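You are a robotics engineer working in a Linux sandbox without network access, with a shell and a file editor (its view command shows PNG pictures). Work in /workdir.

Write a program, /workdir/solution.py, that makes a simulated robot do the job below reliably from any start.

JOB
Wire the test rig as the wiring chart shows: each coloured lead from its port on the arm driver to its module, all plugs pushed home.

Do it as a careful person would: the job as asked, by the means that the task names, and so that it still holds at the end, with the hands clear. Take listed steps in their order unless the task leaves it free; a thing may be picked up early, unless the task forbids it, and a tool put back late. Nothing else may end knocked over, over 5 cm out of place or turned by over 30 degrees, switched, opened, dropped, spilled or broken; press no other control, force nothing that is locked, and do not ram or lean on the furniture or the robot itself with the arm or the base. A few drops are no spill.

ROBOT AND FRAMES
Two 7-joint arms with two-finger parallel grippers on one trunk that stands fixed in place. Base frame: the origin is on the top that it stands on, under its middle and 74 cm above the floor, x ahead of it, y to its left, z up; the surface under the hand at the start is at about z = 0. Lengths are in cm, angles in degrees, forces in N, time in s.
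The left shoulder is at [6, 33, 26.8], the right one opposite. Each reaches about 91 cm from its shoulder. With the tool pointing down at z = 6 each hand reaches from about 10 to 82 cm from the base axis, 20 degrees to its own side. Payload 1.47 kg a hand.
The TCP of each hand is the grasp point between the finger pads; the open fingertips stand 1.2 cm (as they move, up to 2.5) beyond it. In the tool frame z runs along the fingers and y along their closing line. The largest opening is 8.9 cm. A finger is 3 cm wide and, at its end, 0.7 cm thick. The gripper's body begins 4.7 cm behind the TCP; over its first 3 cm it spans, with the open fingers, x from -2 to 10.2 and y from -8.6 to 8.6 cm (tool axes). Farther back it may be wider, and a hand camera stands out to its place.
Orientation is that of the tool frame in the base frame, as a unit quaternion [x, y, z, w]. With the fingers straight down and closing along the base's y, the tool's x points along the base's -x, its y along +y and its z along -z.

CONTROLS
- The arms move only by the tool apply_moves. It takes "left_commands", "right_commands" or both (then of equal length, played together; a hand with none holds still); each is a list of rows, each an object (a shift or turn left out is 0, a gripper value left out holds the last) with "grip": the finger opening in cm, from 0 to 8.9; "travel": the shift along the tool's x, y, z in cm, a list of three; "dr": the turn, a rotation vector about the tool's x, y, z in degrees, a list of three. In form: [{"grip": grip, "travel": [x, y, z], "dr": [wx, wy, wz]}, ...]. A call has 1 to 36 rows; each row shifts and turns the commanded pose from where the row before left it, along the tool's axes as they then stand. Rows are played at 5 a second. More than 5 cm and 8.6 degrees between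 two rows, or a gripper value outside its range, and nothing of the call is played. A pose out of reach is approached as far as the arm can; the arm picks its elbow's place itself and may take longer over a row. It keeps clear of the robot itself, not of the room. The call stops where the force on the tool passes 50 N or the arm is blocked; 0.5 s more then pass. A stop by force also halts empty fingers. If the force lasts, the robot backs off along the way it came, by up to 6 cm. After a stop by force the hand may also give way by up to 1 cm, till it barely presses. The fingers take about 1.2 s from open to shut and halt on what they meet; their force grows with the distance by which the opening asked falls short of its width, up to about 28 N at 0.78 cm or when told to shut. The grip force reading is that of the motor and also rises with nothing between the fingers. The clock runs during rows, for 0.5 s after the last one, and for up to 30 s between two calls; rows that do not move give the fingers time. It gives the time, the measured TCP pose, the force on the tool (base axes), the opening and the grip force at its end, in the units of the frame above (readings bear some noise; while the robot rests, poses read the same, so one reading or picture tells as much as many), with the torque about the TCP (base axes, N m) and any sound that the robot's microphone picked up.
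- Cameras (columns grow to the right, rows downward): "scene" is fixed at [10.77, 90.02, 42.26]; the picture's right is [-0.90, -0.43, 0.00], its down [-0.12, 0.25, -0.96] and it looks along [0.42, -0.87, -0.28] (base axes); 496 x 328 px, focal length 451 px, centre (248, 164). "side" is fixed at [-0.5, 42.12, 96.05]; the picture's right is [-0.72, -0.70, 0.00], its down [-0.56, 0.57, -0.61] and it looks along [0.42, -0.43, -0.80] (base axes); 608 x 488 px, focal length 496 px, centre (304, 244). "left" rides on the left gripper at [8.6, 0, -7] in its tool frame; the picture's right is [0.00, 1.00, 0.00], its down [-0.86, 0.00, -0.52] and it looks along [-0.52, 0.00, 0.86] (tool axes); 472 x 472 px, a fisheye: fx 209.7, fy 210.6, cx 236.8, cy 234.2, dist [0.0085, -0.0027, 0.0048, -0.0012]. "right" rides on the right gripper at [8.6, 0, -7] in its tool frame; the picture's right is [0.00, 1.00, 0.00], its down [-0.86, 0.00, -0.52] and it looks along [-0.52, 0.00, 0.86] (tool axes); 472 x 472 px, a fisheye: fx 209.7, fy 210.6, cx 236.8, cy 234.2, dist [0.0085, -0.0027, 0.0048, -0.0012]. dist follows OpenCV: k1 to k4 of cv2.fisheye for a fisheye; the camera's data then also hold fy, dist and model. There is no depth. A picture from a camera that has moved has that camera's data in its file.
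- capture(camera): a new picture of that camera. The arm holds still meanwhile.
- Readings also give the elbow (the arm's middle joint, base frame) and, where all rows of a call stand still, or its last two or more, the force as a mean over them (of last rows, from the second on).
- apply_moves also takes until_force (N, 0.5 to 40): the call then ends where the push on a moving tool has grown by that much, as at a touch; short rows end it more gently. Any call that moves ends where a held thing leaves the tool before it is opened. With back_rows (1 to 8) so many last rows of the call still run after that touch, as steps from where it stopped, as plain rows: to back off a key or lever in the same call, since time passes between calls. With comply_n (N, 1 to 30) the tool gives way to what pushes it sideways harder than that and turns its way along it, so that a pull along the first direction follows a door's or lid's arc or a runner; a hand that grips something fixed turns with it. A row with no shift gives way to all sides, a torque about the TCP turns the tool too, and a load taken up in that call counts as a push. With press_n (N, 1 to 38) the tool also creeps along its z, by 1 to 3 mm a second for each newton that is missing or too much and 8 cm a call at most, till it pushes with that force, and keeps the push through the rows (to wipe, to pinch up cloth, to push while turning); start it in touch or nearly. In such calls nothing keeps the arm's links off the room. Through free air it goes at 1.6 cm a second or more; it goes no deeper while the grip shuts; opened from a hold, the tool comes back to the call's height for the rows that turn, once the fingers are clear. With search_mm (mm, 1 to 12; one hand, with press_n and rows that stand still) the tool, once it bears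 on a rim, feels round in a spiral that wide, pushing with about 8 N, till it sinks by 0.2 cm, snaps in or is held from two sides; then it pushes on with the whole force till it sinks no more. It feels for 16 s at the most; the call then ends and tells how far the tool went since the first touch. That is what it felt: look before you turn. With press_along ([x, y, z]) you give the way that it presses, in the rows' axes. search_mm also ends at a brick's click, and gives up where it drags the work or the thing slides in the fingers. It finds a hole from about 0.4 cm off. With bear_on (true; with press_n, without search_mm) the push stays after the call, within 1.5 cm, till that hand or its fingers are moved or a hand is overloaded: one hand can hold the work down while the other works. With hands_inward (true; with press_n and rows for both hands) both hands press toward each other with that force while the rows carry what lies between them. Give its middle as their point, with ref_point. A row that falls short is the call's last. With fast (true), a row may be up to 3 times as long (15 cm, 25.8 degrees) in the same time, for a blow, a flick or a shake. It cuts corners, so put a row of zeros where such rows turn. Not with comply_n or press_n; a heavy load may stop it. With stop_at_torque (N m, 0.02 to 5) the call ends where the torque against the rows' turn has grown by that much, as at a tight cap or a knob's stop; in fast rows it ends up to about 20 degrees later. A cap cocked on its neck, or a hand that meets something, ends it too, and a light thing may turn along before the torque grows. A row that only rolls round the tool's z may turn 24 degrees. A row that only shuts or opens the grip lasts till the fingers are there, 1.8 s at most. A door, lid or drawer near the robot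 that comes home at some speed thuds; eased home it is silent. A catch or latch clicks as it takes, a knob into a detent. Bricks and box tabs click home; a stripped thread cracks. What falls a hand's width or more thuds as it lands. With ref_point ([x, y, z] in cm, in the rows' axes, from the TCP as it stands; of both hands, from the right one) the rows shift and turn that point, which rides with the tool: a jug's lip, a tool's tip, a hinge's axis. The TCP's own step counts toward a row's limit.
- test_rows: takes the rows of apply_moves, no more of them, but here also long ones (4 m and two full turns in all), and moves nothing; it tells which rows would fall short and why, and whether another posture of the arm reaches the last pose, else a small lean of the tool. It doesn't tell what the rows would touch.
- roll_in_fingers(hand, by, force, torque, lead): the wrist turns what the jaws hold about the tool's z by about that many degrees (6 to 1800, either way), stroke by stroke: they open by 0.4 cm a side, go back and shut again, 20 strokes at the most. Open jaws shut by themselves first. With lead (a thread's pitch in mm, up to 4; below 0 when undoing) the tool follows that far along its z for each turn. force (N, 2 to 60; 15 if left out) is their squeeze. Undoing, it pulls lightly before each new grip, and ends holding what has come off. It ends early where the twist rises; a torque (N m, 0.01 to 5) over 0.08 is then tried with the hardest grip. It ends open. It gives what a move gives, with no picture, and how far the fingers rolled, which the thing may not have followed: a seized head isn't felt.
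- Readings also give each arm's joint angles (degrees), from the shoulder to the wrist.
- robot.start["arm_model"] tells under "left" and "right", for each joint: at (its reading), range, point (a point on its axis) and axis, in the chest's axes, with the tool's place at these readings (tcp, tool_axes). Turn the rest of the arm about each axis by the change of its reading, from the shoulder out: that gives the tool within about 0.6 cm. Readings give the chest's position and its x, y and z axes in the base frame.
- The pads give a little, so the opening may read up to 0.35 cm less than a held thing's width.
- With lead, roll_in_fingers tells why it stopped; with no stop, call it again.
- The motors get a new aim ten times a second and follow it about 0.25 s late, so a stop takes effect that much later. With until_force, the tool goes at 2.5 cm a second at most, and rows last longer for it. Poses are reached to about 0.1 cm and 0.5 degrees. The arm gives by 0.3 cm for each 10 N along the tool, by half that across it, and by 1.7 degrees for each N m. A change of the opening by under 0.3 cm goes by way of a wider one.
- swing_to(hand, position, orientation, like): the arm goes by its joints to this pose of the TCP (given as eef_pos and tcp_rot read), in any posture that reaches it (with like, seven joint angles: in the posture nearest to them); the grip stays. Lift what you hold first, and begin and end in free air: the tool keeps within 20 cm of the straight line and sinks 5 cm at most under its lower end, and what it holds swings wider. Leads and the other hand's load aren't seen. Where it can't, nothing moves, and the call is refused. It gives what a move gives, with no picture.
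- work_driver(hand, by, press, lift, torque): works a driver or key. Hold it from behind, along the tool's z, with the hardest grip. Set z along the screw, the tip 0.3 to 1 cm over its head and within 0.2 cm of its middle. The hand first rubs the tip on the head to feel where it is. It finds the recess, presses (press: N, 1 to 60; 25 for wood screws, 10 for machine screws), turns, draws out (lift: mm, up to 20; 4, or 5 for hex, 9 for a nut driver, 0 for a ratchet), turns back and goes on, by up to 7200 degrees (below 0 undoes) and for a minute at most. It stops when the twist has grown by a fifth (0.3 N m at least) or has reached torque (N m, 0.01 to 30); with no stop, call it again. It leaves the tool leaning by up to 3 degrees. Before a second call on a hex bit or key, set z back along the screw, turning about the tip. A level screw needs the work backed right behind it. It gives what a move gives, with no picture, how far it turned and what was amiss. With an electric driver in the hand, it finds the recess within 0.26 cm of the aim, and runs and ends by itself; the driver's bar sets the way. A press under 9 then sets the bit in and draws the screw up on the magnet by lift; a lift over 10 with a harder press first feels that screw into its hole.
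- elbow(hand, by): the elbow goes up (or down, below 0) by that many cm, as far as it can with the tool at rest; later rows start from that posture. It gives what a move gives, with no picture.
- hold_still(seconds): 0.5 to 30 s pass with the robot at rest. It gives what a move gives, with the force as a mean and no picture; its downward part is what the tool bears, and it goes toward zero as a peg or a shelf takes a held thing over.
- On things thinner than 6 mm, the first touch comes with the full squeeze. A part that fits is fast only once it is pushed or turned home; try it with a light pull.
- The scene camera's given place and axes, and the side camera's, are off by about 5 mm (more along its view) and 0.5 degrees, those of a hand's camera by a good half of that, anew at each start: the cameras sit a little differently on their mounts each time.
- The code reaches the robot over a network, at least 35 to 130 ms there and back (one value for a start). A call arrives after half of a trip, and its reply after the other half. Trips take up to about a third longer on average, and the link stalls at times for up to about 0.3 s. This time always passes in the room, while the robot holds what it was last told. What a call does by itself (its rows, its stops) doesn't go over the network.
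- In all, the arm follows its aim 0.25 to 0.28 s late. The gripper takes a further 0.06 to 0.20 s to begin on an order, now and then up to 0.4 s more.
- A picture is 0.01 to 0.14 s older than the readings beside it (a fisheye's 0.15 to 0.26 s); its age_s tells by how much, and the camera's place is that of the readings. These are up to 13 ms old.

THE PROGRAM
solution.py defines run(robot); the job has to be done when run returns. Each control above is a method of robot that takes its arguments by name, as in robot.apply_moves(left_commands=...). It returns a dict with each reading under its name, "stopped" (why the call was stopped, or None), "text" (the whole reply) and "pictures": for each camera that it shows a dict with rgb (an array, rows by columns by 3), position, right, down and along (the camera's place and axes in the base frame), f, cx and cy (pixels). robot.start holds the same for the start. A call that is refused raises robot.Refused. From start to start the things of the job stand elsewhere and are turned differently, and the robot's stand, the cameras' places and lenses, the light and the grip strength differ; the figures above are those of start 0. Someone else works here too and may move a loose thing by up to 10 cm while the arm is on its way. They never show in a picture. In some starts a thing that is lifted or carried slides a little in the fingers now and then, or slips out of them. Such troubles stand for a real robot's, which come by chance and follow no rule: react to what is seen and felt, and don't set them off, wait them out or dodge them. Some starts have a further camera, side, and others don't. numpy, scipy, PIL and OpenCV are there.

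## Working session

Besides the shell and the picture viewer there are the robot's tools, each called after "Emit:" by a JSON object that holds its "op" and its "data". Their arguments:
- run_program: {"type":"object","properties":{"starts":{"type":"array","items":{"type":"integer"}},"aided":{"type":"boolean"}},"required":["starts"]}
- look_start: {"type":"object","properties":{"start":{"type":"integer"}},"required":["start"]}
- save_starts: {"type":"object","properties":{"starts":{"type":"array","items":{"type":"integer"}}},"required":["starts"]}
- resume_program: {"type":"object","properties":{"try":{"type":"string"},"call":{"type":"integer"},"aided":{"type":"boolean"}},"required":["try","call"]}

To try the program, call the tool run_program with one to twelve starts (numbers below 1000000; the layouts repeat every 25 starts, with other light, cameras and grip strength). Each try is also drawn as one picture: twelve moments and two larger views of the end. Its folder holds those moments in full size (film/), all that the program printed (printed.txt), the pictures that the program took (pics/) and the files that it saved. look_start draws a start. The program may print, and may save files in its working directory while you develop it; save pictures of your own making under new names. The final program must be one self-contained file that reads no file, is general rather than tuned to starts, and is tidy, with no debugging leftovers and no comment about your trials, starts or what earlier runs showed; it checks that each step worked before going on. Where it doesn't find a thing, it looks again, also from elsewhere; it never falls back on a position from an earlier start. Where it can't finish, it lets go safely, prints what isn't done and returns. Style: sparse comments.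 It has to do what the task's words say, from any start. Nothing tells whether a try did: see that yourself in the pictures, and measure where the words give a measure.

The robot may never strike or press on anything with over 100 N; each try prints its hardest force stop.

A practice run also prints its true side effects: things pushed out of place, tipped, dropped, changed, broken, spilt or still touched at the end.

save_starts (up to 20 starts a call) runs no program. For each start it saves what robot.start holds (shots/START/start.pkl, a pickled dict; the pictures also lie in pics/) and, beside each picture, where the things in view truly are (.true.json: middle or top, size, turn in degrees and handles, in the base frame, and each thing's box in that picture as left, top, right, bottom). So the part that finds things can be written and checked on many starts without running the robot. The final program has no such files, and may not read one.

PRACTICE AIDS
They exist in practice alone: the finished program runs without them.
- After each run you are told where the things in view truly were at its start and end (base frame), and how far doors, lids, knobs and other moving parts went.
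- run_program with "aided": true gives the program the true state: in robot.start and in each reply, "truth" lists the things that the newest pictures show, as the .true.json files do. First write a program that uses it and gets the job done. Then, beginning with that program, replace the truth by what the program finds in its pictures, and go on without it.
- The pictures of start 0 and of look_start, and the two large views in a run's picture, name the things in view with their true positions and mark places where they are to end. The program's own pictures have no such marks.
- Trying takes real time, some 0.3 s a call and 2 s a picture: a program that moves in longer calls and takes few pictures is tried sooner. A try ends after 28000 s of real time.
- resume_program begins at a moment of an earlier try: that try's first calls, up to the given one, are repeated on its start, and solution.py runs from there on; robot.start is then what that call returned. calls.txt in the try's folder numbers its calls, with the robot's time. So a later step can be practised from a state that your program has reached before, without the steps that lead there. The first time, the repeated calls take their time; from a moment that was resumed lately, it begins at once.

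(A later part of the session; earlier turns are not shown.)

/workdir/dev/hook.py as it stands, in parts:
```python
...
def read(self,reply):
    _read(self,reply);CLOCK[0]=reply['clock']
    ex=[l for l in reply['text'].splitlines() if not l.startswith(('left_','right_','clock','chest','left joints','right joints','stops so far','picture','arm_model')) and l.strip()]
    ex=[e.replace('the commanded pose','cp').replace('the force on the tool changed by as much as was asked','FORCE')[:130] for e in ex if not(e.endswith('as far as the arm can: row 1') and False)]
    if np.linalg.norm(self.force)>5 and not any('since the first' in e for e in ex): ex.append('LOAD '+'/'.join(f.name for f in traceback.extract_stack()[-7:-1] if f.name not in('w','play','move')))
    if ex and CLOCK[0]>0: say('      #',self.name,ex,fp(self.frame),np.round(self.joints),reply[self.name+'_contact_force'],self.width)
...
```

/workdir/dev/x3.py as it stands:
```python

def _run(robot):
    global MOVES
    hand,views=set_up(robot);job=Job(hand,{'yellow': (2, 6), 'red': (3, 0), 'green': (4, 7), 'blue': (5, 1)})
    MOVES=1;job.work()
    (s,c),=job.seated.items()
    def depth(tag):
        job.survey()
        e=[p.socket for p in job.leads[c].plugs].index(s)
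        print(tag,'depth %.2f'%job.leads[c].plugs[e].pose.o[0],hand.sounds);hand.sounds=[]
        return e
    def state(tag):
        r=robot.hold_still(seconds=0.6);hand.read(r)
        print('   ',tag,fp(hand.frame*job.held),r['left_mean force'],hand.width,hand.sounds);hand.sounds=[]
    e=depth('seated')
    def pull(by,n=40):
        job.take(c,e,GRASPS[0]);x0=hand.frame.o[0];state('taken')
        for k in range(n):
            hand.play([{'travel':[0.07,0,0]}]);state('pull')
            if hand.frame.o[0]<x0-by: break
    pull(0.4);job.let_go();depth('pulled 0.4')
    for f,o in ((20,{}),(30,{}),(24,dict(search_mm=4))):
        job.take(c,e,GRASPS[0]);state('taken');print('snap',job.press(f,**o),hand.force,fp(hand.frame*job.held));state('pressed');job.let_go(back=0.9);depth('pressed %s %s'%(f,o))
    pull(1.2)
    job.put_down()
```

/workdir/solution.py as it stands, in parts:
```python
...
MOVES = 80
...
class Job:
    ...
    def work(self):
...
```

```bash
cd /workdir; cat src/d_bench.py; cat src/c_plug.py; cat src/g_plan.py
```

```text
class Plug:
    def __init__(self, pose, socket=None, quality=1.):
        self.pose, self.socket, self.quality = pose, socket, quality
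        self.middle, self.tail = pose.out([[-BODY / 2, 0, 0], [-TAIL, 0, 0]])
        self.top = self.middle[2] + HALF + abs(pose.A[2, 0]) * BODY / 2

    @cached_property
    def balls(self):
        """Centres and radii of balls that fill the plug."""
        body = [(-x, y, 0.5, 0.3) for x in (0.3, 1.1, 1.9, 2.7) for y in (-0.5, 0.5)]
        balls = np.array(body + [(0.65, 0, 0, 0.25), (-3.5, 0, 0, 0.4), (-3.9 if self.socket is None else -4.8, 0, 0, 0.3)])
        return np.c_[self.pose.out(balls[:, :3] * [1, 1, 0]) + np.outer(balls[:, 2], UP), balls[:, 3]]


def span(path):
    return np.linalg.norm(np.diff(path, axis=-2), axis=-1).sum(-1)


def distances(path):
    return np.r_[0, np.cumsum(np.linalg.norm(np.diff(path, axis=0), axis=1))]


def resample(path):
    along = distances(path)
    return np.column_stack([np.interp(np.linspace(0, along[-1], KNOTS), along, x) for x in path.T])


def crossings(a, b):
    """Indices of the segments of path a and of path b that cross as seen from above."""
    def straddles(p, q):
        d = np.diff(p, axis=0)
        side = np.outer(d[:, 0], q[:, 1]) - np.outer(d[:, 1], q[:, 0]) > (d[:, 0] * p[1:, 1] - d[:, 1] * p[1:, 0])[:, None]
        return side[:, 1:] != side[:, :-1]
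    return np.nonzero(straddles(a, b) & straddles(b, a).T)


def seamless(view):
    """The view's colour shares in layers, without the grey seams where two colours blend."""
    layers, square = np.dstack(list(view.colours.values())), np.ones((3, 3), np.uint8)
    near = cv2.dilate(layers, square, iterations=2) > 0.5
    seam = cv2.morphologyEx(layers.sum(2), cv2.MORPH_CLOSE, square) - layers.sum(2)
    return layers + near * (seam * (near.sum(2) > 1) / 2)[..., None]


class Bench:
    """The leads before the rig, carved out of several views.

    plugs[colour] holds a lead's two plugs, and wires[colour] points along its wire from the first to the second.
    """
    RES, LOW, SHAPE = np.array([0.25, 0.25, 0.3]), np.array([-42, -44, 0.2]), (168, 353, 24)

    def __init__(self, views, seated):
        self.views, self.seated = views, seated
        cells = np.indices(self.SHAPE, np.int16).reshape(3, -1).T
        table = self.where(cells[::self.SHAPE[2]])
        least, count = np.ones(len(cells), np.float32), np.zeros(len(cells), np.int16)
        shares = np.zeros((len(cells), len(HUES)), np.float32)
        for view in views:
            blurred = cv2.GaussianBlur(seamless(view), (5, 5), 0.8)
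            seen = view.sample(self.where(cells), np.where(view.clear[..., None], blurred, np.float32(99)))
            total = seen @ np.ones(len(HUES), np.float32)
            cells, least, shares, count, seen, total = (a[total > 0.15] for a in (cells, least, shares, count, seen, total))
            shown = total < 1.5
            least, shares, count = np.minimum(least, total), shares + seen * shown[:, None], count + shown
        cells, least, shares, count = (a[count >= 2] for a in (cells, least, shares, count))
        self.plugs, self.wires = {}, {}
        for colour, share in zip(HUES, shares.T):
            own = (share > 0.33 * shares.sum(1)) & (share > 0.7)
            score = np.zeros(self.SHAPE, np.float32)
            score[tuple(cells.T)] = np.where(own, least * np.minimum(share / count + 0.3, 1), 0.02)
            plugs = self.find_plugs(colour, score > 0.25)
            likely = sum(view.shows(table) & (view.sample(table, view.colours[colour]) < 0.2) for view in views) < 2
            plugs, wire = self.trace(plugs, score, likely.reshape(*self.SHAPE[:2], 1))
            if wire is not None:
                self.plugs[colour] = plugs + [self.plug_at(colour, w) for w in (wire, wire[::-1])[len(plugs):]]
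                self.wires[colour] = wire
        self.sort_crossings()

    @property
    def complete(self):
        return sum(plug.quality > 0 for plugs in self.plugs.values() for plug in plugs) == 2 * len(HUES)

    def where(self, cells):
        return self.LOW + cells * self.RES

    def find_plugs(self, colour, filled):
        cells = np.argwhere(filled)
        points = self.where(cells)
        found = []
        for s in range(len(SOCKETS)):
            home = Frame(socket_at(s))
            expected = self.seated.get(s) == colour
            if (abs(home.into(points) - [-BODY / 2, 0, 0]) < [BODY / 2, HALF, HALF]).all(1).sum() > (100 if expected else 200):
                pose, overlap = fit_plug(self.views, colour, home, (0.5, 0, 0, 0, 0, 0))
                if overlap and np.median(overlap) > (0.5 if expected else 0.72):
                    found.append(Plug(pose, s, np.median(overlap)))
        ball = np.linalg.norm((np.moveaxis(np.indices((5, 5, 3)), 0, -1) - [2, 2, 1]) * self.RES, axis=-1) < 0.62
        names = ndi.label(ndi.binary_erosion(filled, ball, mask=filled), np.ones((3, 3, 3)))[0][tuple(cells.T)]
        blobs = [points[names == n] for n in range(1, names.max(initial=0) + 1)]
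        for blob in sorted(blobs, key=lambda b: abs(np.log(len(b) / 200)) + (abs(b[0, 1]) > RIG_HALF + 3)):
            for _ in range(3):
                for plug in found:
                    blob = blob[~(abs(plug.pose.into(blob) - [-2, 0, 0]) < [2.8, 1.2, 1.6]).all(1)]
                if not 12 < len(blob) < 2000 or sum(p.quality > 0.85 or p.socket is not None for p in found) > 1:
                    break
                apart = np.linalg.norm(blob - blob.mean(0), axis=1)
                part = np.linalg.norm(blob - blob[apart.argmax()], axis=1) < (2.6 if apart.max() > 2.2 else 9)
                plug = self.fit_loose(colour, blob[part], points)
                if plug and all(np.linalg.norm(p.middle - plug.middle) > 1.4 for p in found):
                    found.append(plug)
                blob = blob[~part]
        return sorted(found, key=lambda p: (p.socket is None, abs(p.middle[1]) > RIG_HALF + 5, -p.quality))[:3]

    def fitted(self, colour, guess):
        pose, overlap = fit_plug(self.views, colour, guess, (0.5, 0.5, 0.2, 15, 4, 4))
        return Plug(pose, None, np.median(overlap) if len(overlap) > 1 and Plug(pose).middle[2] > 0.4 else 0.)

    def plug_at(self, colour, wire):
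        """The plug at the start of this wire; where none can be made out, a stand-in of quality 0."""
        x, y, _ = wire[0] - wire[4]
        tail = flat(*wire[0, :2], np.degrees(np.arctan2(y, x)), max(wire[0, 2] - 0.3, HALF))
        best = max((self.fitted(colour, tail * flat(TAIL + shift, 0, 0)) for shift in (0, -2, 2, -4)), key=lambda plug: plug.quality)
        return best if best.quality > 0.66 else Plug(tail * flat(TAIL, 0, 0), None, 0.)

    def fit_loose(self, colour, core, points):
        middle = core.mean(0)
        wire = points[abs(np.linalg.norm(points - middle, axis=1) - 3.8) < 0.8] - middle
        if len(wire) < 5:
            return None
        along = np.linalg.svd((core - middle)[:, :2], full_matrices=False)[2][0]
        yaw = np.degrees(np.arctan2(along[1], along[0])) + 180 * ((wire[:, :2] @ along).mean() > 0)
        best = Plug(Frame(), None, 0.)
        for by in (0, 180, 60, 300, 120, 240):
            guess = flat(*middle[:2], yaw + by, max(HALF, middle[2] - 0.3)) * flat(BODY / 2, 0, 0)
            best = max(best, self.fitted(colour, guess), key=lambda plug: plug.quality)
            if best.quality > 0.86 or by == 180 and not 0.5 < best.quality < 0.8:
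                break
        return best if best.quality > 0.72 else None

    def cell(self, points):
        return tuple(np.clip(((points - self.LOW) / self.RES).round().astype(int), 0, np.array(self.SHAPE) - 1).T)

    def follow(self, toll, starts, goal=None):
        """The cheapest smooth way of the wire's length, from one of the starts (x, y, z, heading) to goal or anywhere, and its cost."""
        step = 0.99 * LENGTH / (KNOTS - 1)
        bends = (-0.9, -0.5, -0.25, -0.1, 0, 0.1, 0.25, 0.5, 0.9)
        ahead, rise, bend = np.array([*itertools.product([step], (-0.3, 0, 0.3), bends), (0, -0.6, 0), (0, 0, 0), (0, 0.6, 0)]).T
        effort = np.where(ahead > 0, 5 * rise ** 2 + 50 * bend ** 2, 13)
        states, costs, trail = [np.array(starts)], np.zeros(len(starts)), []
        for left in range(KNOTS - 1)[::-1]:
            x, y, z, heading = states[-1].T[..., None]
            heading = heading + bend
            new = np.dstack([x + ahead * np.cos(heading), y + ahead * np.sin(heading), np.maximum(z + rise, WIRE), heading]).reshape(-1, 4)
            costs = (costs[:, None] + effort).ravel() + toll[self.cell(new[:, :3])] + 0.3 * new[:, 2]
            if goal is not None:
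                costs += 100 * np.maximum(np.linalg.norm(new[:, :3] - goal, axis=1) - left * step - 1, 0)
            order = np.argsort(costs)[:8000]
            alike = np.floor(new[order] / [0.4, 0.4, 1.2, 0.25]) @ [1e7, 1e4, 400, 1]
            best = order[np.sort(np.unique(alike, return_index=True)[1])[:1000]]
            states.append(new[best])
            costs = costs[best]
            trail.append(best // len(effort))
        picks = itertools.accumulate(trail[::-1], lambda n, before: before[n], initial=0)
        return np.array([s[n] for s, n in zip(states[::-1], picks)])[::-1], costs[0]

    def trace(self, plugs, score, likely):
        """Those plugs that a wire joins, and points along it from the first one's tail on."""
        near, beside = ndi.maximum_filter1d(score, 5), ndi.maximum_filter(score, (7, 7, 3)) > 0.3
        toll = np.select([near > 0.1, likely, near > 0, beside], [1 / (near + 0.1) ** 2, 14, 30, 40], 100)
        for plug in plugs:
            toll[self.cell(plug.pose.out(np.mgrid[-2.4:0.5:0.15, -1.2:1.2:0.15, -2:1.6:0.15].reshape(3, -1).T))] = 100
        for count in (2, 1, 0):
            least, best = 2000, None
            for ends in itertools.permutations(plugs, count):
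                start = (*ends[0].tail, np.radians(ends[0].pose.yaw + 180)) if ends else self.wire_end(toll, score)
                way, cost = self.follow(toll, [start], ends[1].tail if count == 2 else None)
                if cost < least and span(way[:, :3]) > 8:
                    least, best = cost, (list(ends), self.levelled(way[:, :3], ends, score))
                if least < 500:
                    break
            if best:
                return best
        return [], None

    def wire_end(self, toll, score):
        """Where the colour's longest streak ends, and the heading back along it."""
        ridge = ndi.uniform_filter(score.max(2), 9) * score.max(2) * (abs(self.LOW[1] + self.RES[1] * np.arange(self.SHAPE[1])) < RIG_HALF)
        i, j = np.unravel_index(np.argmax(ridge), ridge.shape)
        way, _ = self.follow(toll, [(*self.where([i, j, score[i, j].argmax()]), a) for a in np.arange(0, 6.3, 0.2)])
        return way[np.argmax(np.cumsum(8 - toll[self.cell(way[:, :3])]))] + [0, 0, 0, np.pi]

    def levelled(self, points, plugs, score):
        """The points at the height where the colour lies, from tail to tail."""
        levels = self.LOW[2] + self.RES[2] * np.arange(self.SHAPE[2])
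        columns = np.max([score[self.cell(points + [x, y, 0])[:2]] for x in (-0.13, 0.13) for y in (-0.13, 0.13)], 0)
        weights = columns ** 4 * (abs(levels - points[:, 2:]) < 1.6)
        sure = weights.max(1) > 0.008
        points[sure, 2] = weights[sure] @ levels / weights[sure].sum(1)
        for k, plug in zip((0, -1), plugs):
            points[k] = plug.tail
        sure[[0, -1]] = True
        points[:, 2] = ndi.median_filter(np.interp(range(KNOTS), np.flatnonzero(sure), points[sure, 2]), 3, mode='nearest')
        return resample(points)

    def sort_crossings(self):
        """Where two wires cross at about one height, the one whose colour shows there lies on top."""
        for pair in itertools.combinations(self.wires, 2):
            wires = [self.wires[c] for c in pair]
            for knots in zip(*crossings(*wires)):
                near = [w[max(k - 1, 0):k + 3] for w, k in zip(wires, knots)]
                if abs(near[0][:, 2].mean() - near[1][:, 2].mean()) < 0.7:
                    lines = [resample(n) for n in near]
                    shown = [sum(v.sample(line, v.colours[c]).min() for v in self.views if v.shows(line).all())
                             for c, line in zip(pair, lines)]
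                    upper, lower = near if shown[0] > shown[1] else near[::-1]
                    lower[:, 2] = max(WIRE, min(lower[:, 2].mean(), upper[:, 2].mean() - 2 * WIRE))
                    upper[:, 2] = np.maximum(upper[:, 2], lower[0, 2] + 2 * WIRE)


def plug_parts():
    """Corner points of the plug's convex parts: body, strain relief, start of the wire."""
    r = 0.29
    rounds = [np.array(d) / np.linalg.norm(d) for d in itertools.product((0, 1), repeat=3) if any(d)]
    body = [c * ([BODY / 2 - r, HALF - r, HALF - r] + r * d) - [BODY / 2, 0, 0]
            for c in np.array(list(itertools.product((-1, 1), repeat=3))) for d in rounds]
    a = np.linspace(0, 2 * np.pi, 10, endpoint=False)

    def ring(x, radius):
        return np.c_[np.full(len(a), x), radius * np.cos(a), radius * np.sin(a)]
    return [np.array(body), np.r_[ring(-BODY, 0.49), ring(-TAIL, 0.26)], np.r_[ring(-TAIL, WIRE), ring(-TAIL - 0.8, WIRE)]]


PARTS = plug_parts()


def silhouette(view, eye, plug, pixels, parts=PARTS):
    """How far pixels lie outside the plug's outline, the outline's normal there and its point on the plug."""
    found = []
    for part in parts:
        uv = view.pixel(plug.out(part), eye)
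        a = cv2.convexHull(uv.astype(np.float32), returnPoints=False)[:, 0]
        b = np.append(a[1:], a[0])
        edge = uv[b] - uv[a]
        length = np.maximum(np.hypot(*edge.T), 1e-9)
        normal = edge[:, ::-1] * [1, -1] / length[:, None]
        beyond = pixels @ normal.T - (uv[a] * normal).sum(1)
        k = beyond.argmax(1)
        t = np.clip(((pixels - uv[a[k]]) * edge[k]).sum(1) / length[k] ** 2, 0, 1)[:, None]
        found.append(np.column_stack([beyond[np.arange(len(k)), k], normal[k], part[a[k]] * (1 - t) + part[b[k]] * t]))
    found = np.array(found)
    found = found[found[..., 0].argmin(0), np.arange(len(pixels))]
    return found[:, 0], found[:, 1:3], found[:, 3:]


def plug_window(view, colour, plug, margin, held):
    """Usable pixels on and around the plug, with their share of its colour."""
    uv = view.pixel(plug.out(np.concatenate(PARTS[:2])))
    lo, hi = np.clip([uv.min(0) - margin, uv.max(0) + margin + 1], 0, len(view.gray)).astype(int)
    pixels = grid(np.arange(lo[0], hi[0]), np.arange(lo[1], hi[1]), 0)[..., :2].reshape(-1, 2)
    u, v = pixels.astype(int).T
    usable = silhouette(view, view.pose(), plug, pixels, PARTS[:2])[0] < margin
    whole = usable.sum()
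    usable &= sum(view.colours[c][v, u] for c in HUES if c != colour) < 0.3
    if not held:
        usable &= view.clear[v, u] > 0
    if usable.sum() > max(30, 0.55 * whole):
        return view, view.pose(), pixels[usable], view.colours[colour][v, u][usable]


def fit_plug(views, colour, guess, spread, margins=(6, 3), held=False):
    """Fit the plug's silhouette, starting at guess.

    spread: how far x, y, z, yaw, pitch and roll may be expected to differ from it (0: fixed).
    Gives the pose and the overlap of model and picture (0 to 1) in each view that shows the plug.
    """
    scale = np.diag(spread)[np.array(spread) > 0]
    step = np.zeros(len(scale))

    def place(step):
        x = step @ scale
        return guess * flat(-BODY / 2, 0, 0) * Frame(x[:3], turn(*x[3:])) * flat(BODY / 2, 0, 0)

    def drawn(distance, soft):
        return 1 / (1 + np.exp(np.clip(4 * (distance + 0.18) / soft, -20, 20)))

    for margin in margins:
        windows = [w for v in views if (w := plug_window(v, colour, place(step), margin, held))]
        if not windows:
            return place(step), []
        soft = margin / 2.2
        for _ in range(10):
            plug, nudged = place(step), [place(step + d) for d in np.eye(len(step)) * 0.01]
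            normal_matrix, pull = np.eye(len(step)) * 0.25, -0.25 * step
            for view, eye, pixels, seen in windows:
                distance, normal, point = silhouette(view, eye, plug, pixels)
                model = drawn(distance, soft)
                uv = view.pixel(np.array([p.out(point) for p in [plug] + nudged]), eye)
                slope = ((uv[1:] - uv[0]) * normal).sum(-1) * (400 / soft * model * (1 - model))
                weighted = slope / np.hypot(1, (seen - model) / 0.3)
                normal_matrix += weighted @ slope.T
                pull += weighted @ (seen - model)
            change = np.clip(np.linalg.solve(normal_matrix, pull), -1, 1)
            step += change
            if abs(change).max() < 0.012 * margin:
                break
    plug = place(step)
    models = [(drawn(silhouette(view, eye, plug, pixels)[0], 1.), seen) for view, eye, pixels, seen in windows]
    return plug, [np.minimum(*m).sum() / max(np.maximum(*m).sum(), 1) for m in models]


BRUSH, TUG = 2.2, 4.5  # the cost, in moves, of having to brush wires off a plug, and to get it free in another way
SPOTS = [(x, side * y) for x in (-5, -9, -15, -19.5) for y in (2.5, 7, 11, 15.5, 20, 24.5, 29) for side in (1, -1) if x < -5 or y > 7]
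BEZIER = np.array([[comb(5, k) * t ** k * (1 - t) ** (5 - k) for k in range(6)] for t in np.linspace(0, 1, 30)])
ALONG = np.linspace(0, LENGTH, KNOTS)


def unit(v):
    return v / (np.linalg.norm(v) + 1e-9)


def drape(a, b):
    """The likely course of the wire between two plugs."""
    back_a, back_b = -a.pose.A[:, 0], -b.pose.A[:, 0]
    middle, across = (a.tail + b.tail) / 2, 8 * unit(b.tail - a.tail)
    taut = BEZIER @ [a.tail, a.tail + 5 * back_a, middle - across, middle + across, b.tail + 5 * back_b, b.tail]
    bulge = np.outer(BEZIER[:, 2] + BEZIER[:, 3], unit(back_a + back_b))
    depths = np.arange(0, 32, 4.)
    wire = resample(taut + bulge * np.interp(LENGTH, span(taut + depths[:, None, None] * bulge), depths))
    falls = [p.tail[2] - (0.1 if p.socket is None else 0.21) * s for p, s in ((a, ALONG), (b, ALONG[::-1]))]
    wire[:, 2] = np.maximum(np.max(falls, 0), WIRE)
    return wire


@lru_cache(None)
def placed(x, y=None, yaw=0):
    """A foreseen plug: in the socket x, or lying at x, y."""
    return Plug(Frame(socket_at(x)), x) if y is None else Plug(flat(x, y, yaw, HALF))


def relaxed(plug, other):
    """A loose plug turns till its wire leaves it about as a free bow would."""
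    if plug.socket is not None:
        return plug
    chord, yaw = other.tail - plug.tail, plug.pose.yaw
    bow = np.interp(np.linalg.norm(chord), [7, 17, 25, 31, LENGTH], [95, 83, 60, 42, 0])
    off = min((wrap(np.degrees(np.arctan2(chord[1], chord[0])) + 180 + s * bow - yaw) for s in (1, -1)), key=abs)
    if abs(off) < 15 or not plug.quality:
        return plug
    return placed(*plug.pose.o[:2], 10 * round((yaw + off - np.copysign(10, off)) / 10))


class Lead:
    """Two plugs and the wire from the first to the second, as seen or (with no wire given) as foreseen."""

    def __init__(self, plugs, wire=None):
        self.plugs, self.seen = plugs, wire is not None
        self.wire = wire if self.seen else drape(*plugs)
        self.loose = any(p.socket is None for p in plugs)

    @cached_property
    def balls(self):
        x, y, z = self.wire.T
        return np.r_[np.c_[x, y, np.where(z < 0.5, WIRE, z), np.full(len(z), WIRE)], self.plugs[0].balls, self.plugs[1].balls]

    def beyond(self, end, length=5.):
        """The lead's balls without one plug and the given length of its wire."""
        along = np.linspace(0, span(self.wire), KNOTS)[::1 - 2 * end]
        return np.r_[self.balls[:KNOTS][along > length], self.plugs[1 - end].balls]

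    def flips(self, end, y):
        """Whether this plug passes its partner on the way to y."""
        return (y - self.plugs[1 - end].pose.o[1]) * (self.plugs[end].pose.o[1] - self.plugs[1 - end].pose.o[1]) < 0

    def after(self, end, goal):
        """The lead with one plug taken to a socket or a spot, and the cost of the strain that puts on it."""
        old, other = self.plugs[end], self.plugs[1 - end]
        new = placed(*goal) if isinstance(goal, tuple) else placed(goal)
        chord = (new.pose.o - other.pose.o) * [1, 1, 0]
        apart = np.linalg.norm(chord)
        if other.socket is None:
            strain = max(apart - 29, 0) * 0.25
            if apart > 33:
                other = placed(*(other.pose.o + unit(chord) * (apart - 33))[:2].round(), round(other.pose.yaw, -1))
        else:
            strain = max(apart - 28, 0) * 0.4 + max(apart - 32, 0) * 3
        strain += max(6 - abs(chord[1]), 0) * 0.4
        if self.flips(end, new.pose.o[1]):
            strain += 4 if None in (new.socket, other.socket) else 2.5
        if new.socket is None:
            strain += 0.3 + max(5 - np.linalg.norm(new.pose.o - old.pose.o), 0)
        for _ in range(2):
            new, other = relaxed(new, other), relaxed(other, new)
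        return foreseen((other, new) if end else (new, other)), strain


foreseen = lru_cache(20000)(Lead)


def obstacles(leads, colour, end, length=5.):
    return np.concatenate([lead.beyond(end, length) if c == colour else lead.balls for c, lead in leads.items()])


def crowding(plug, balls, sure=False):
    """How surely (0 to 1) the balls are in the fingers' way at this plug: those of plugs, the raised ones, and all."""
    p = plug.pose.into(balls[:, :3])
    gaps = np.maximum(abs(p[:, 0] + 1.8) - 1.7, abs(p[:, 1]) - 2.05) - balls[:, 3]
    solid, raised = gaps[balls[:, 3] > WIRE].min(), gaps[balls[:, 2] > 0.55].min(initial=9)
    gaps = np.array([solid, raised, raised]) * 5 if sure else np.array([2 * solid, raised - 0.2, gaps.min() + 0.3]) * 0.8
    return 0.5 - 0.5 * np.tanh(gaps)


TAKING, TAKING_BURIED, LAYING = np.array([[TUG - BRUSH, BRUSH, 0], [TUG - BRUSH, 0, BRUSH], [3, 3, 0.5]])


class Planner:
    """Orders the moves so that no plug gets buried under a wire or is lifted from beneath one.

    A move is (colour, end, goal), the goal being a socket or a spot to lay the plug down for the time being.
    """

    def __init__(self, hand, leads, wiring, home, tries):
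        self.leads, self.wiring, self.home, self.tries = leads, wiring, home, tries
        self.rng = np.random.default_rng(0)
        self.awkward = lru_cache(None)(lambda plug: awkwardness(hand, plug))
        plugs = {(c, e): plug for c, lead in leads.items() for e, plug in enumerate(lead.plugs)}
        self.neighbours = {a: [b for b in plugs if b != a and crowding(plugs[a], plugs[b].balls, True)[0] > 0.5] for a in plugs}
        self.freeing = {a: 3 if ways_in(hand, plugs[a], FRONT_GRASPS, obstacles(leads, *a)) else 8 for a in plugs if self.neighbours[a]}
        for name in ('alone', 'crowded', 'crossed', 'played'):
            setattr(self, name, lru_cache(50000)(getattr(self, name)))

    def alone(self, lead, end, goal):
        """A move as if no other lead were there: its outcome, effort, trouble in grasping, and how it drags on a wire above."""
        moved, strain = lead.after(end, goal)
        way = abs(moved.plugs[end].middle[1] - lead.plugs[end].middle[1])
        trouble = self.awkward(lead.plugs[end]) + crowding(lead.plugs[end], lead.beyond(end), lead.seen) @ TAKING
        drag = (1 + way / 10) * (2 if lead.flips(end, moved.plugs[end].pose.o[1]) else 1) + 3 * isinstance(goal, tuple)
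        return moved, 1 + strain + way / 200, trouble, min(drag, 10)

    @staticmethod
    def crowded(lead, end, other):
        return (np.array([TAKING, TAKING_BURIED, LAYING]) @ crowding(lead.plugs[end], other.balls, lead.seen and other.seen)).tolist()

    @staticmethod
    def crossed(lead, other):
        return [(int(i), int(j), bool(lead.wire[i, 2] < other.wire[j, 2])) for i, j in zip(*crossings(lead.wire, other.wire))]

    def hooks(self, lead, end, stamps, other, others_stamps):
        """How badly another wire lies over this one; the part near a plug that was moved later lies on top."""
        def layer(stamps, knot):
            return max(stamps[0] * (knot < 42), stamps[1] * (knot > 18))
        return sum(1 - 0.8 * abs(end - i / KNOTS) for i, j, lower in self.crossed(lead, other)
                   if (layer(stamps, i), not lower) < (layer(others_stamps, j), True))

    def played(self, plan):
        """The cost of these moves, the leads after them, each plug's last move, and the pairs of leads hooked together."""
        if not plan:
            return 0., self.leads, {c: (0, 0) for c in self.leads}, {}
        total, leads, stamps, links = self.played(plan[:-1])
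        (colour, end, goal), n = plan[-1], len(plan)
        lead, own = leads[colour], stamps[colour]
        moved, effort, trouble, drag = self.alone(lead, end, goal)
        total += effort + self.tries[colour, end] * (0.7 ** n + isinstance(goal, tuple))
        for c, other in leads.items():
            if c != colour:
                trouble += self.crowded(lead, end, other)[max(stamps[c]) > own[end]]
                if hooked := max(self.hooks(lead, end, own, other, stamps[c]), links.get((colour, end, c), 0)):
                    links = {**links, (colour, end, c): hooked}
                    detour = sum(dist(moved.plugs[end].tail, p.tail) for p in other.plugs)
                    total += drag * hooked * (2 if other.loose else min(0.4 + 0.1 * max(detour - 32, 0), 1.5))
                if isinstance(goal, tuple):
                    total += self.crowded(moved, end, other)[2]
        jammed = not own[end] and any(not stamps[c][e] for c, e in self.neighbours[colour, end])
        total += self.freeing[colour, end] if jammed else min(trouble, TUG + 0.2 * trouble)
        return total, {**leads, colour: moved}, {**stamps, colour: (own[0], n) if end else (n, own[1])}, links

    def cost(self, plan):
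        return self.played(tuple(plan))[0]

    def mended(self, plan):
        """The plan with one last move into a fitting socket for each plug that isn't home, and none after it."""
        goals = {}
        for colour, lead in self.leads.items():
            def agreement(sockets):
                return sum(2 * (lead.plugs[e].socket == s) + ((colour, e, s) in plan) for e, s in enumerate(sockets))
            for end, socket in enumerate(max(itertools.permutations(self.wiring[colour]), key=agreement)):
                if not (lead.plugs[end].socket == socket and socket in self.home):
                    goals[colour, end] = socket
        moves = []
        for colour, end, goal in plan:
            if (colour, end) in goals:
                moves.append((colour, end, goal if isinstance(goal, tuple) else goals.pop((colour, end))))
        return moves + [(*plug, socket) for plug, socket in goals.items()]

    def varied(self, plan):
        plan, pick = list(plan), self.rng.integers
        n, kind = pick(len(plan)), pick(10)
        colour, end, goal = plan[n]
        spot = colour, end, SPOTS[pick(len(SPOTS))]
        if kind < 3:
            plan.insert(pick(len(plan)), plan.pop(n))
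        elif kind < 5:
            rest = [m for m in plan if m[0] != colour]
            n = pick(len(rest) + 1)
            plan = rest[:n] + [m for m in plan if m[0] == colour] + rest[n:]
        elif kind < 6:
            plan = [(c, e, sum(self.wiring[c]) - g if c == colour and not isinstance(g, tuple) else g) for c, e, g in plan]
        elif isinstance(goal, tuple):
            plan[n:n + 1] = [spot] if kind < 9 else []
        elif kind < 8:
            plan.insert(pick(n + 1), spot)
        return self.mended(plan)

    def improve(self, plan, rounds):
        """Simulated annealing, starting from the plan so far."""
        best = plan = self.mended(plan)
        least = cost = self.cost(plan)
        for heat in np.tile(np.geomspace(2, 0.3, 150 * len(plan) ** 2), rounds):
            trial = self.varied(plan)
            if (new := self.cost(trial)) < cost + heat * self.rng.exponential():
                plan, cost = trial, new
                if cost < least - 0.05:
                    best, least = plan, cost
        return best
```

```bash
cd /workdir; python3 - <<'E'
s=open('dev/x3.py').read()
s=s.replace("    MOVES=1;job.work()\n","    MOVES=1\n    while not job.seated: job.work()\n")
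open('dev/x3.py','w').write(s)
E
cat src/[a-y]_*.py dev/hook.py dev/x3.py > solution.py; cat runs/030_start495/log.txt | tail -60 | cut -c1-250
```

```text
1134/596.8 take True hand (-3.49 1.26 3.30 y19 p0.2) [  19   12   17  141   -8   28 -118] w=1.59 plug (-1.69 1.87 0.85 y19 p-9.0)
1147/604.2 carry True hand (-4.64 -2.50 6.49 y-0 p9.1) [  21    6   22  143  -19   26 -121] w=1.59 plug (-2.38 -2.52 4.36 y-0 p-0.1)
1151/605.2 fit_plug   #65 (-2.36 -2.51 4.33 y-0 p-0.1) d=(0.06 0.00 0.00 y0 p-0.0)[0.84]
1151/605.2 check_hold True hand (-4.68 -2.49 6.46 y-0 p9.1) [  21    6   22  143  -19   26 -121] w=1.59 plug (-2.36 -2.51 4.33 y-0 p-0.1)
1161/610.5       # left ['the left tool went since the first touch: [0.71, 0.0, 0.08]', 'heard: snap', 'stopped in row 4 (left hand): it sank and bears again, or is held from two sides; cp is now the measured one'] (-2.21 -2.21 6.29 y-0 p7.3) [  20. 
1161/610.5 press 1 hand (-2.21 -2.21 6.29 y-0 p7.3) [  20   10   21  138  -19   29 -124] w=1.59 plug (0.04 -2.17 4.09 y-0 p-1.9)
1163/612.7 insert True hand (-3.32 -2.08 12.14 y-0 p7.5) [  18   -1   24  139   -8   37 -132] w=2.41 
1163/612.7 carry_out ===== ('green', 1, 4) True
1177/626.4 straighten [   6.  -26.   36.  148.   21.   59. -157.] [  32.  -18.    1.  131.    1.   66. -147.]
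1187/630.6 __init__ S10 True
        red   None (-5.14 -23.25 0.83 y-28 p-0.4) q0.91 | None (-7.72 -0.02 0.87 y27 p0.3) q0.87 L=38.1
        yellow6 (0.02 -15.50 4.00 y0 p0.0) q0.90 | 2 (0.07 6.90 4.00 y0 p0.0) q0.89 L=38.4
        green 4 (0.08 -2.30 4.00 y0 p0.0) q0.85 | 7 (-0.29 -24.50 4.00 y0 p0.0) q0.78 L=36.2
        blue  5 (-0.12 -6.90 4.00 y0 p0.0) q0.89 | 1 (0.07 15.50 4.00 y0 p0.0) q0.88 L=38.7
1188/630.6 improve 14.9 (8.5) r0>3 r1>0
1188/630.6 ways [((-2.3, 0, -0.5, 0), (-19.5, -11)), ((0.5, 0, -0.3, 0), (-19.5, -11))]
1196/641.1 fit_plug   #70 (-7.64 0.04 0.80 y27 p0.0) d=(0.10 0.01 0.00 y-0 p0.0)[0.95]
1204/648.3 grip    -> 0.55 at (-6.22 0.79 2.88 y27 p-0.2)
1204/648.3 take True hand (-6.22 0.79 2.88 y27 p-0.2) [  32    9    7  145   -2   26 -111] w=0.55 plug (-7.65 0.07 0.80 y27 p-0.0)
1234/661.2 carry True hand (-18.98 -9.77 3.55 y60 p-0.2) [ 42   9  22 144  -7  28 -51] w=0.55 plug (-19.79 -11.16 1.47 y60 p-0.0)
1241/664.5 carry_out ===== ('red', 0, 3) False
1262/679.0 __init__ S11 True
        red   None (-9.98 -20.39 0.86 y-54 p0.6) q0.91 | None (-20.56 -15.19 1.13 y-26 p0.6) q0.90 L=37.3
        yellow6 (-0.00 -15.50 4.00 y0 p0.0) q0.91 | 2 (0.05 6.90 4.00 y0 p0.0) q0.89 L=38.5
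        green 7 (-0.31 -24.50 4.00 y0 p0.0) q0.87 | 4 (0.02 -2.30 4.00 y0 p0.0) q0.86 L=36.3
        blue  5 (-0.13 -6.90 4.00 y0 p0.0) q0.88 | 1 (0.06 15.50 4.00 y0 p0.0) q0.85 L=38.9
1263/679.0 improve 9.8 (4.5) r0>3 r1>0
1263/679.0 ways [((1.95, 0, -0.3, 0), 3), ((2.4, 0, -0.3, 0), 3)]
1269/690.2 fit_plug   #75 (-20.52 -15.10 1.13 y-25 p0.6) d=(-0.01 0.10 0.00 y1 p-0.0)[0.87]
1274/696.2 grip    -> 1.77 at (-22.40 -14.25 3.24 y-25 p0.1)
1274/696.2 take True hand (-22.40 -14.25 3.24 y-25 p0.1) [  36   16   33  138  -17   30 -122] w=1.77 plug (-20.54 -15.12 1.13 y-25 p0.6)
1300/711.0 carry True hand (-4.24 2.38 6.02 y0 p-0.5) [  16    5   20  143   -3   33 -141] w=1.77 plug (-2.21 2.39 3.89 y0 p-0.0)
1302/712.0 fit_plug   #76 (-2.32 2.38 3.89 y0 p-0.0) d=(-0.14 0.00 0.00 y0 p-0.0)[0.85]
1302/712.0 check_hold True hand (-4.21 2.37 6.02 y0 p-0.5) [  16    5   20  143   -3   33 -141] w=1.72 plug (-2.32 2.38 3.89 y0 p-0.0)
1314/720.0       # left ['the left tool went since the first touch: [0.95, 0.22, 0.26]', 'heard: snap', 'stopped in row 4 (left hand): it sank and bears again, or is held from two sides; cp is now the measured one'] (-1.90 2.47 6.35 y-0 p-3.0) [  14.
1314/720.0 press 1 hand (-1.90 2.47 6.35 y-0 p-3.0) [  14    9   20  137   -2   37 -145] w=1.63 plug (-0.11 2.45 4.13 y-0 p-2.5)
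1316/722.4 insert True hand (-3.00 2.35 12.29 y-0 p-2.9) [  14   -1   21  136    2   47 -147] w=2.39 
1316/722.4 carry_out ===== ('red', 0, 3) True
1336/737.5 __init__ S12 True
        red   3 (0.07 2.30 4.00 y0 p0.0) q0.88 | None (-9.75 -17.77 0.76 y-67 p-4.2) q0.89 L=38.2
        yellow2 (0.06 6.90 4.00 y0 p0.0) q0.91 | 6 (0.00 -15.50 4.00 y0 p0.0) q0.89 L=38.9
        green 4 (0.06 -2.30 4.00 y0 p0.0) q0.88 | 7 (-0.32 -24.50 4.00 y0 p0.0) q0.86 L=36.5
        blue  5 (-0.12 -6.90 4.00 y0 p0.0) q0.90 | 1 (0.07 15.50 4.00 y0 p0.0) q0.87 L=38.1
1336/737.5 improve 12.5 (12.5) r1>0
1336/737.5 ways [((1.95, 0, -0.3, 0), 0), ((2.4, 0, -0.3, 0), 0)]
1344/749.7 fit_plug   #81 (-9.72 -17.86 0.76 y-67 p-4.2) d=(0.09 -0.01 0.00 y-0 p-0.0)[0.96]
1356/760.4 take True hand (-10.60 -16.03 3.04 y-67 p-0.3) [   3   42   58  119  -49   48 -155] w=1.60 plug (-9.80 -17.89 0.76 y-67 p-4.2)
1394/784.5 carry True hand (-4.76 24.43 6.51 y0 p4.1) [-108   41  102  158  -61   47 -134] w=1.60 plug (-2.57 24.42 4.39 y0 p0.1)
1397/785.6 fit_plug   #82 (-2.73 24.41 4.39 y0 p0.1) d=(-0.13 0.00 0.00 y0 p-0.0)[0.86]
1397/785.6 check_hold True hand (-4.79 24.42 6.51 y0 p4.1) [-108   41  102  158  -61   47 -134] w=1.60 plug (-2.73 24.41 4.39 y0 p0.1)
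1405/791.6       # left ['the left tool went since the first touch: [0.89, 0.11, 0.21]', 'heard: snap', 'stopped in row 4 (left hand): it sank and bears again, or is held from two sides; cp is now the measured one'] (-1.89 24.57 6.21 y0 p1.3) [ -96. 
1405/791.6 press 1 hand (-1.89 24.57 6.21 y0 p1.3) [ -96   38   95  150  -57   49 -135] w=1.60 plug (0.06 24.62 3.99 y0 p-2.7)
1407/793.8 insert True hand (-2.87 24.59 12.36 y0 p1.6) [-108   46  112  150  -50   61 -139] w=2.43 
1407/793.8 carry_out ===== ('red', 1, 0) True
1410/798.5 straighten [-108.   46.  112.  150.  -50.   61. -139.] [  32.  -18.    1.  131.    0.   66. -147.]
1430/813.9 __init__ S13 True
        red   3 (0.07 2.30 4.00 y0 p0.0) q0.89 | 0 (0.01 24.50 4.00 y0 p0.0) q0.87 L=38.5
        yellow2 (0.06 6.90 4.00 y0 p0.0) q0.91 | 6 (-0.00 -15.50 4.00 y0 p0.0) q0.90 L=38.4
        green 4 (0.03 -2.30 4.00 y0 p0.0) q0.88 | 7 (-0.33 -24.50 4.00 y0 p0.0) q0.85 L=36.1
        blue  5 (-0.13 -6.90 4.00 y0 p0.0) q0.90 | 1 (0.08 15.50 4.00 y0 p0.0) q0.87 L=38.4
```

Emit:
{"op": "run_program", "data": {"starts": [0], "aided": true}}

```text
start 0: the program ran to its end; ended at 178 s after 105 calls; force stops 0; side effects: none; picture: runs/032_start0/film.png
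truly, at the start (base frame, cm): yellow lead middle [27.9, 1.3, 0.3]; yellow plug middle [39.4, 6.4, 0.8], turned -91.0 degrees; yellow plug middle [39.3, -0.8, 0.8], turned -91.0 degrees; red lead middle [24.7, -13.3, 0.3]; red plug middle [36.9, -14.1, 0.8], turned -111.0 degrees; red plug middle [34.3, -20.8, 0.8], turned -111.0 degrees; green lead middle [26.2, 22.0, 0.3]; green plug middle [36.6, 28.3, 0.8], turned -76.0 degrees; green plug middle [38.3, 21.3, 0.8], turned -76.0 degrees; blue lead middle [20.3, 9.7, 0.3]; blue plug middle [31.9, 13.6, 0.8], turned -88.0 degrees; blue plug middle [32.1, 6.4, 0.8], turned -88.0 degrees; folded red t-shirt middle [24.0, 53.8, 3.1], turned -89.0 degrees; folded red t-shirt middle [24.3, 54.2, 1.0], turned -91.0 degrees
truly, at the end (base frame, cm): yellow lead middle [28.7, -3.0, 0.3]; yellow plug middle [39.5, 6.2, 0.8], turned -77.0 degrees; yellow plug middle [40.1, -8.7, 0.8], turned -100.0 degrees; red lead middle [24.7, -13.3, 0.3]; red plug middle [36.9, -14.1, 0.8], turned -111.0 degrees; red plug middle [34.3, -20.8, 0.8], turned -111.0 degrees; green lead middle [26.2, 22.0, 0.3]; green plug middle [36.6, 28.3, 0.8], turned -76.0 degrees; green plug middle [38.3, 21.3, 0.8], turned -76.0 degrees; blue lead middle [20.3, 9.7, 0.3]; blue plug middle [31.9, 13.6, 0.8], turned -88.0 degrees; blue plug middle [32.1, 6.4, 0.8], turned -88.0 degrees; folded red t-shirt middle [24.0, 53.8, 3.1], turned -89.0 degrees; folded red t-shirt middle [24.3, 54.2, 1.0], turned -91.0 degrees; relay middle [30.0, -44.0, 2.4], turned -90.0 degrees; vacuum pump middle [30.0, -37.8, 3.8], turned -90.0 degrees
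seated depth -0.02 []
    taken (0.08 -15.54 4.00 y-0 p-0.0) [-0.52, 2.72, 0.18] 1.6 []
    pull (0.08 -15.54 4.00 y-0 p0.1) [2.69, 0.6, 0.09] 1.6 []
    pull (0.08 -15.54 4.00 y-0 p0.1) [2.46, 0.71, -0.06] 1.6 []
    pull (0.08 -15.54 4.00 y-0 p0.1) [3.68, 0.7, -0.12] 1.6 []
    pull (0.08 -15.55 4.01 y-0 p0.2) [4.98, 0.93, -0.05] 1.6 []
    pull (0.08 -15.55 4.01 y-0 p0.2) [4.97, 0.6, -0.08] 1.6 []
    pull (0.07 -15.55 4.01 y-0 p0.2) [7.18, -0.97, -0.06] 1.6 []
    pull (0.04 -15.54 4.01 y-0 p0.3) [8.3, -0.48, 0.13] 1.6 []
    pull (-0.07 -15.54 3.99 y-0 p0.3) [7.55, -1.05, 0.12] 1.6 []
    pull (-0.11 -15.55 3.99 y-0 p0.3) [8.0, -0.51, 0.01] 1.6 []
    pull (-0.11 -15.55 3.99 y-0 p0.3) [8.06, -0.77, 0.03] 1.6 []
    pull (-0.24 -15.54 4.01 y-0 p0.3) [7.92, -0.37, -0.21] 1.6 []
    pull (-0.86 -15.56 4.01 y-0 p-0.1) [-1.8, 3.6, -0.08] 1.6 ['heard: pop']
Traceback (most recent call last):
  File "solution.py", line 1507, in run
    try: _run(robot)
         ~~~~^^^^^^^
  File "solution.py", line 1532, in _run
    pull(0.4);job.let_go();depth('pulled 0.4')
                           ~~~~~^^^^^^^^^^^^^^
  File "solution.py", line 1520, in depth
    e=[p.socket for p in job.leads[c].plugs].index(s)
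ValueError: 6 is not in list
```

```bash
cd /workdir; grep -n -B14 -A12 "push_home" runs/030_start495/log.txt | cut -c1-330 | head -120; sed -i 's/pull(0.4);job.let_go();depth(.pulled 0.4.)/pull(0.22);job.let_go();depth("pulled")/' dev/x3.py; cat src/[a-y]_*.py dev/hook.py dev/x3.py > solution.py
```

```text
111- 829/426.4       # left ["stopped in row 4 (left hand): FORCE; cp now lies on the row's line, as far along as the tool got"] (-11.52 -17.42 2.88 y19 p14.9) [ 52.  25.  13. 121. -35.  38. -69.] [-0.4, 0.0, 0.1] 1.61
112- 859/436.8       # left ["stopped in row 6 (left hand): FORCE; cp now lies on the row's line, as far along as the tool got"] (-8.88 -3.85 10.65 y6 p15.0) [  38.   -5.   13.  147.  -22.   31. -105.] [1.1, -2.4, -0.6] 1.61
113- 859/436.8 carry False hand (-8.88 -3.85 10.65 y6 p15.0) [  38   -5   13  147  -22   31 -105] w=1.61 plug (-5.30 -3.52 8.56 y6 p0.1)
114- 874/441.5       # left ["stopped in row 13 (left hand): FORCE; cp now lies on the row's line, as far along as the tool got"] (-8.86 -3.84 3.67 y6 p14.7) [ 38.   8.  11. 147. -39.  21. -90.] [-0.2, -0.9, 1.3] 1.61
115- 882/443.8 carry_out ===== ('red', 0, 3) False
116- 911/459.5 __init__ S7 True
117-        red   None (-5.01 -23.49 0.84 y-29 p-0.9) q0.93 | None (-5.77 -5.84 0.83 y4 p0.2) q0.85 L=38.3
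118-        yellow6 (0.01 -15.50 4.00 y0 p0.0) q0.91 | 2 (0.05 6.90 4.00 y0 p0.0) q0.90 L=38.6
119-        green 4 (0.06 -2.30 4.00 y0 p0.0) q0.85 | 7 (-0.41 -24.50 4.00 y0 p0.0) q0.79 L=32.7
120-        blue  1 (0.06 15.50 4.00 y0 p0.0) q0.90 | 5 (-0.14 -6.90 4.00 y0 p0.0) q0.87 L=32.9
121- 913/459.5 improve 14.4 (1.9) g0>7 b1>5 r0>3 r1>0
122- 924/471.8 fit_plug   #52 (-0.38 -24.52 4.00 y-5 p0.0) d=(0.02 -0.02 0.00 y-5 p0.0)[0.94]
123- 930/477.1 grip    -> 1.70 at (-2.85 -24.10 6.17 y-5 p0.1)
124- 930/477.1 take True hand (-2.85 -24.10 6.17 y-5 p0.1) [  40   39   20   93  -16   51 -119] w=1.70 plug (-0.37 -24.33 4.00 y-5 p0.0)
125: 933/478.4       # left ['LOAD work/push_home/press'] (-2.40 -24.18 6.15 y-5 p-0.9) [  40.   40.   20.   91.  -16.   53. -120.] [-15.1, 9.8, 4.9] 1.63
126- 933/478.4 press 0 hand (-2.40 -24.18 6.15 y-5 p-0.9) [  40   40   20   91  -16   53 -120] w=1.63 plug (0.04 -24.39 3.94 y-5 p-1.1)
127: 936/481.5 push_home True hand (-2.34 -24.31 12.10 y-6 p0.2) [  38   34   22   91  -14   57 -121] w=2.39 
128- 941/484.6 fit_plug   #53 (-0.12 -6.92 4.00 y1 p0.0) d=(0.01 -0.02 0.00 y1 p0.0)[0.95]
129- 946/489.8 take True hand (-2.29 -6.83 6.23 y1 p-0.2) [  23   17   21  127   -9   37 -129] w=1.58 plug (-0.12 -6.81 4.00 y1 p0.0)
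130: 949/491.2       # left ['LOAD work/push_home/press'] (-2.08 -6.85 6.28 y1 p-1.3) [  23.   18.   21.  125.   -9.   40. -129.] [-20.3, 6.7, 10.9] 1.58
131- 949/491.2 press 0 hand (-2.08 -6.85 6.28 y1 p-1.3) [  23   18   21  125   -9   40 -129] w=1.58 plug (0.05 -6.81 4.01 y1 p-1.0)
132: 952/494.0 push_home True hand (-2.13 -6.90 12.44 y1 p-0.0) [  20    9   24  125   -4   46 -132] w=2.39 
133- 952/494.0 ways [((1.95, 0, -0.3, 0), 3), ((2.4, 0, -0.3, 0), 3)]
134- 958/496.7 fit_plug   #54 (-5.69 -5.81 0.80 y4 p0.0) d=(0.09 0.02 0.00 y0 p0.0)[0.96]
135- 976/507.0 take True hand (-7.61 -5.90 2.96 y4 p-0.2) [  24   16   23  137  -12   30 -119] w=1.63 plug (-5.69 -5.75 0.80 y4 p-0.0)
136- 997/515.2       # left ["stopped in row 4 (left hand): FORCE; cp now lies on the row's line, as far along as the tool got", 'LOAD carry_out/carry'] (-8.66 -3.51 10.43 y3 p-0.2) [  20.   -1.   26.  140.    1.   40. -131.] [2.8, -5.2, -3.1] 1.63
137- 997/515.2 carry False hand (-8.66 -3.51 10.43 y3 p-0.2) [  20   -1   26  140    1   40 -131] w=1.63 plug (-6.74 -3.43 8.27 y3 p-0.0)
138- 999/516.0       # left ['LOAD carry_out/put_down'] (-8.80 -3.52 10.50 y3 p0.1) [  21.   -1.   26.  140.    0.   40. -131.] [2.7, -6.6, -4.2] 1.63
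139-1014/522.1       # left ['LOAD carry_out/put_down/let_go'] (-8.92 -3.21 9.29 y3 p-0.6) [  19.    0.   27.  141.    1.   39. -131.] [2.5, -6.5, -3.6] 2.27
140-1016/522.9 carry_out ===== ('red', 0, 3) False
141-1034/537.1 straighten [   7.  -25.   36.  148.   20.   59. -157.] [  31.  -17.    2.  131.    0.   67. -148.]
142-1052/541.2 __init__ S8 True
143-        red   None (-5.17 -23.30 0.83 y-28 p-0.3) q0.93 | None (-7.05 -2.94 0.82 y7 p0.4) q0.88 L=38.2
144-        yellow6 (-0.01 -15.50 4.00 y0 p0.0) q0.91 | 2 (0.04 6.90 4.00 y0 p0.0) q0.90 L=38.5
```

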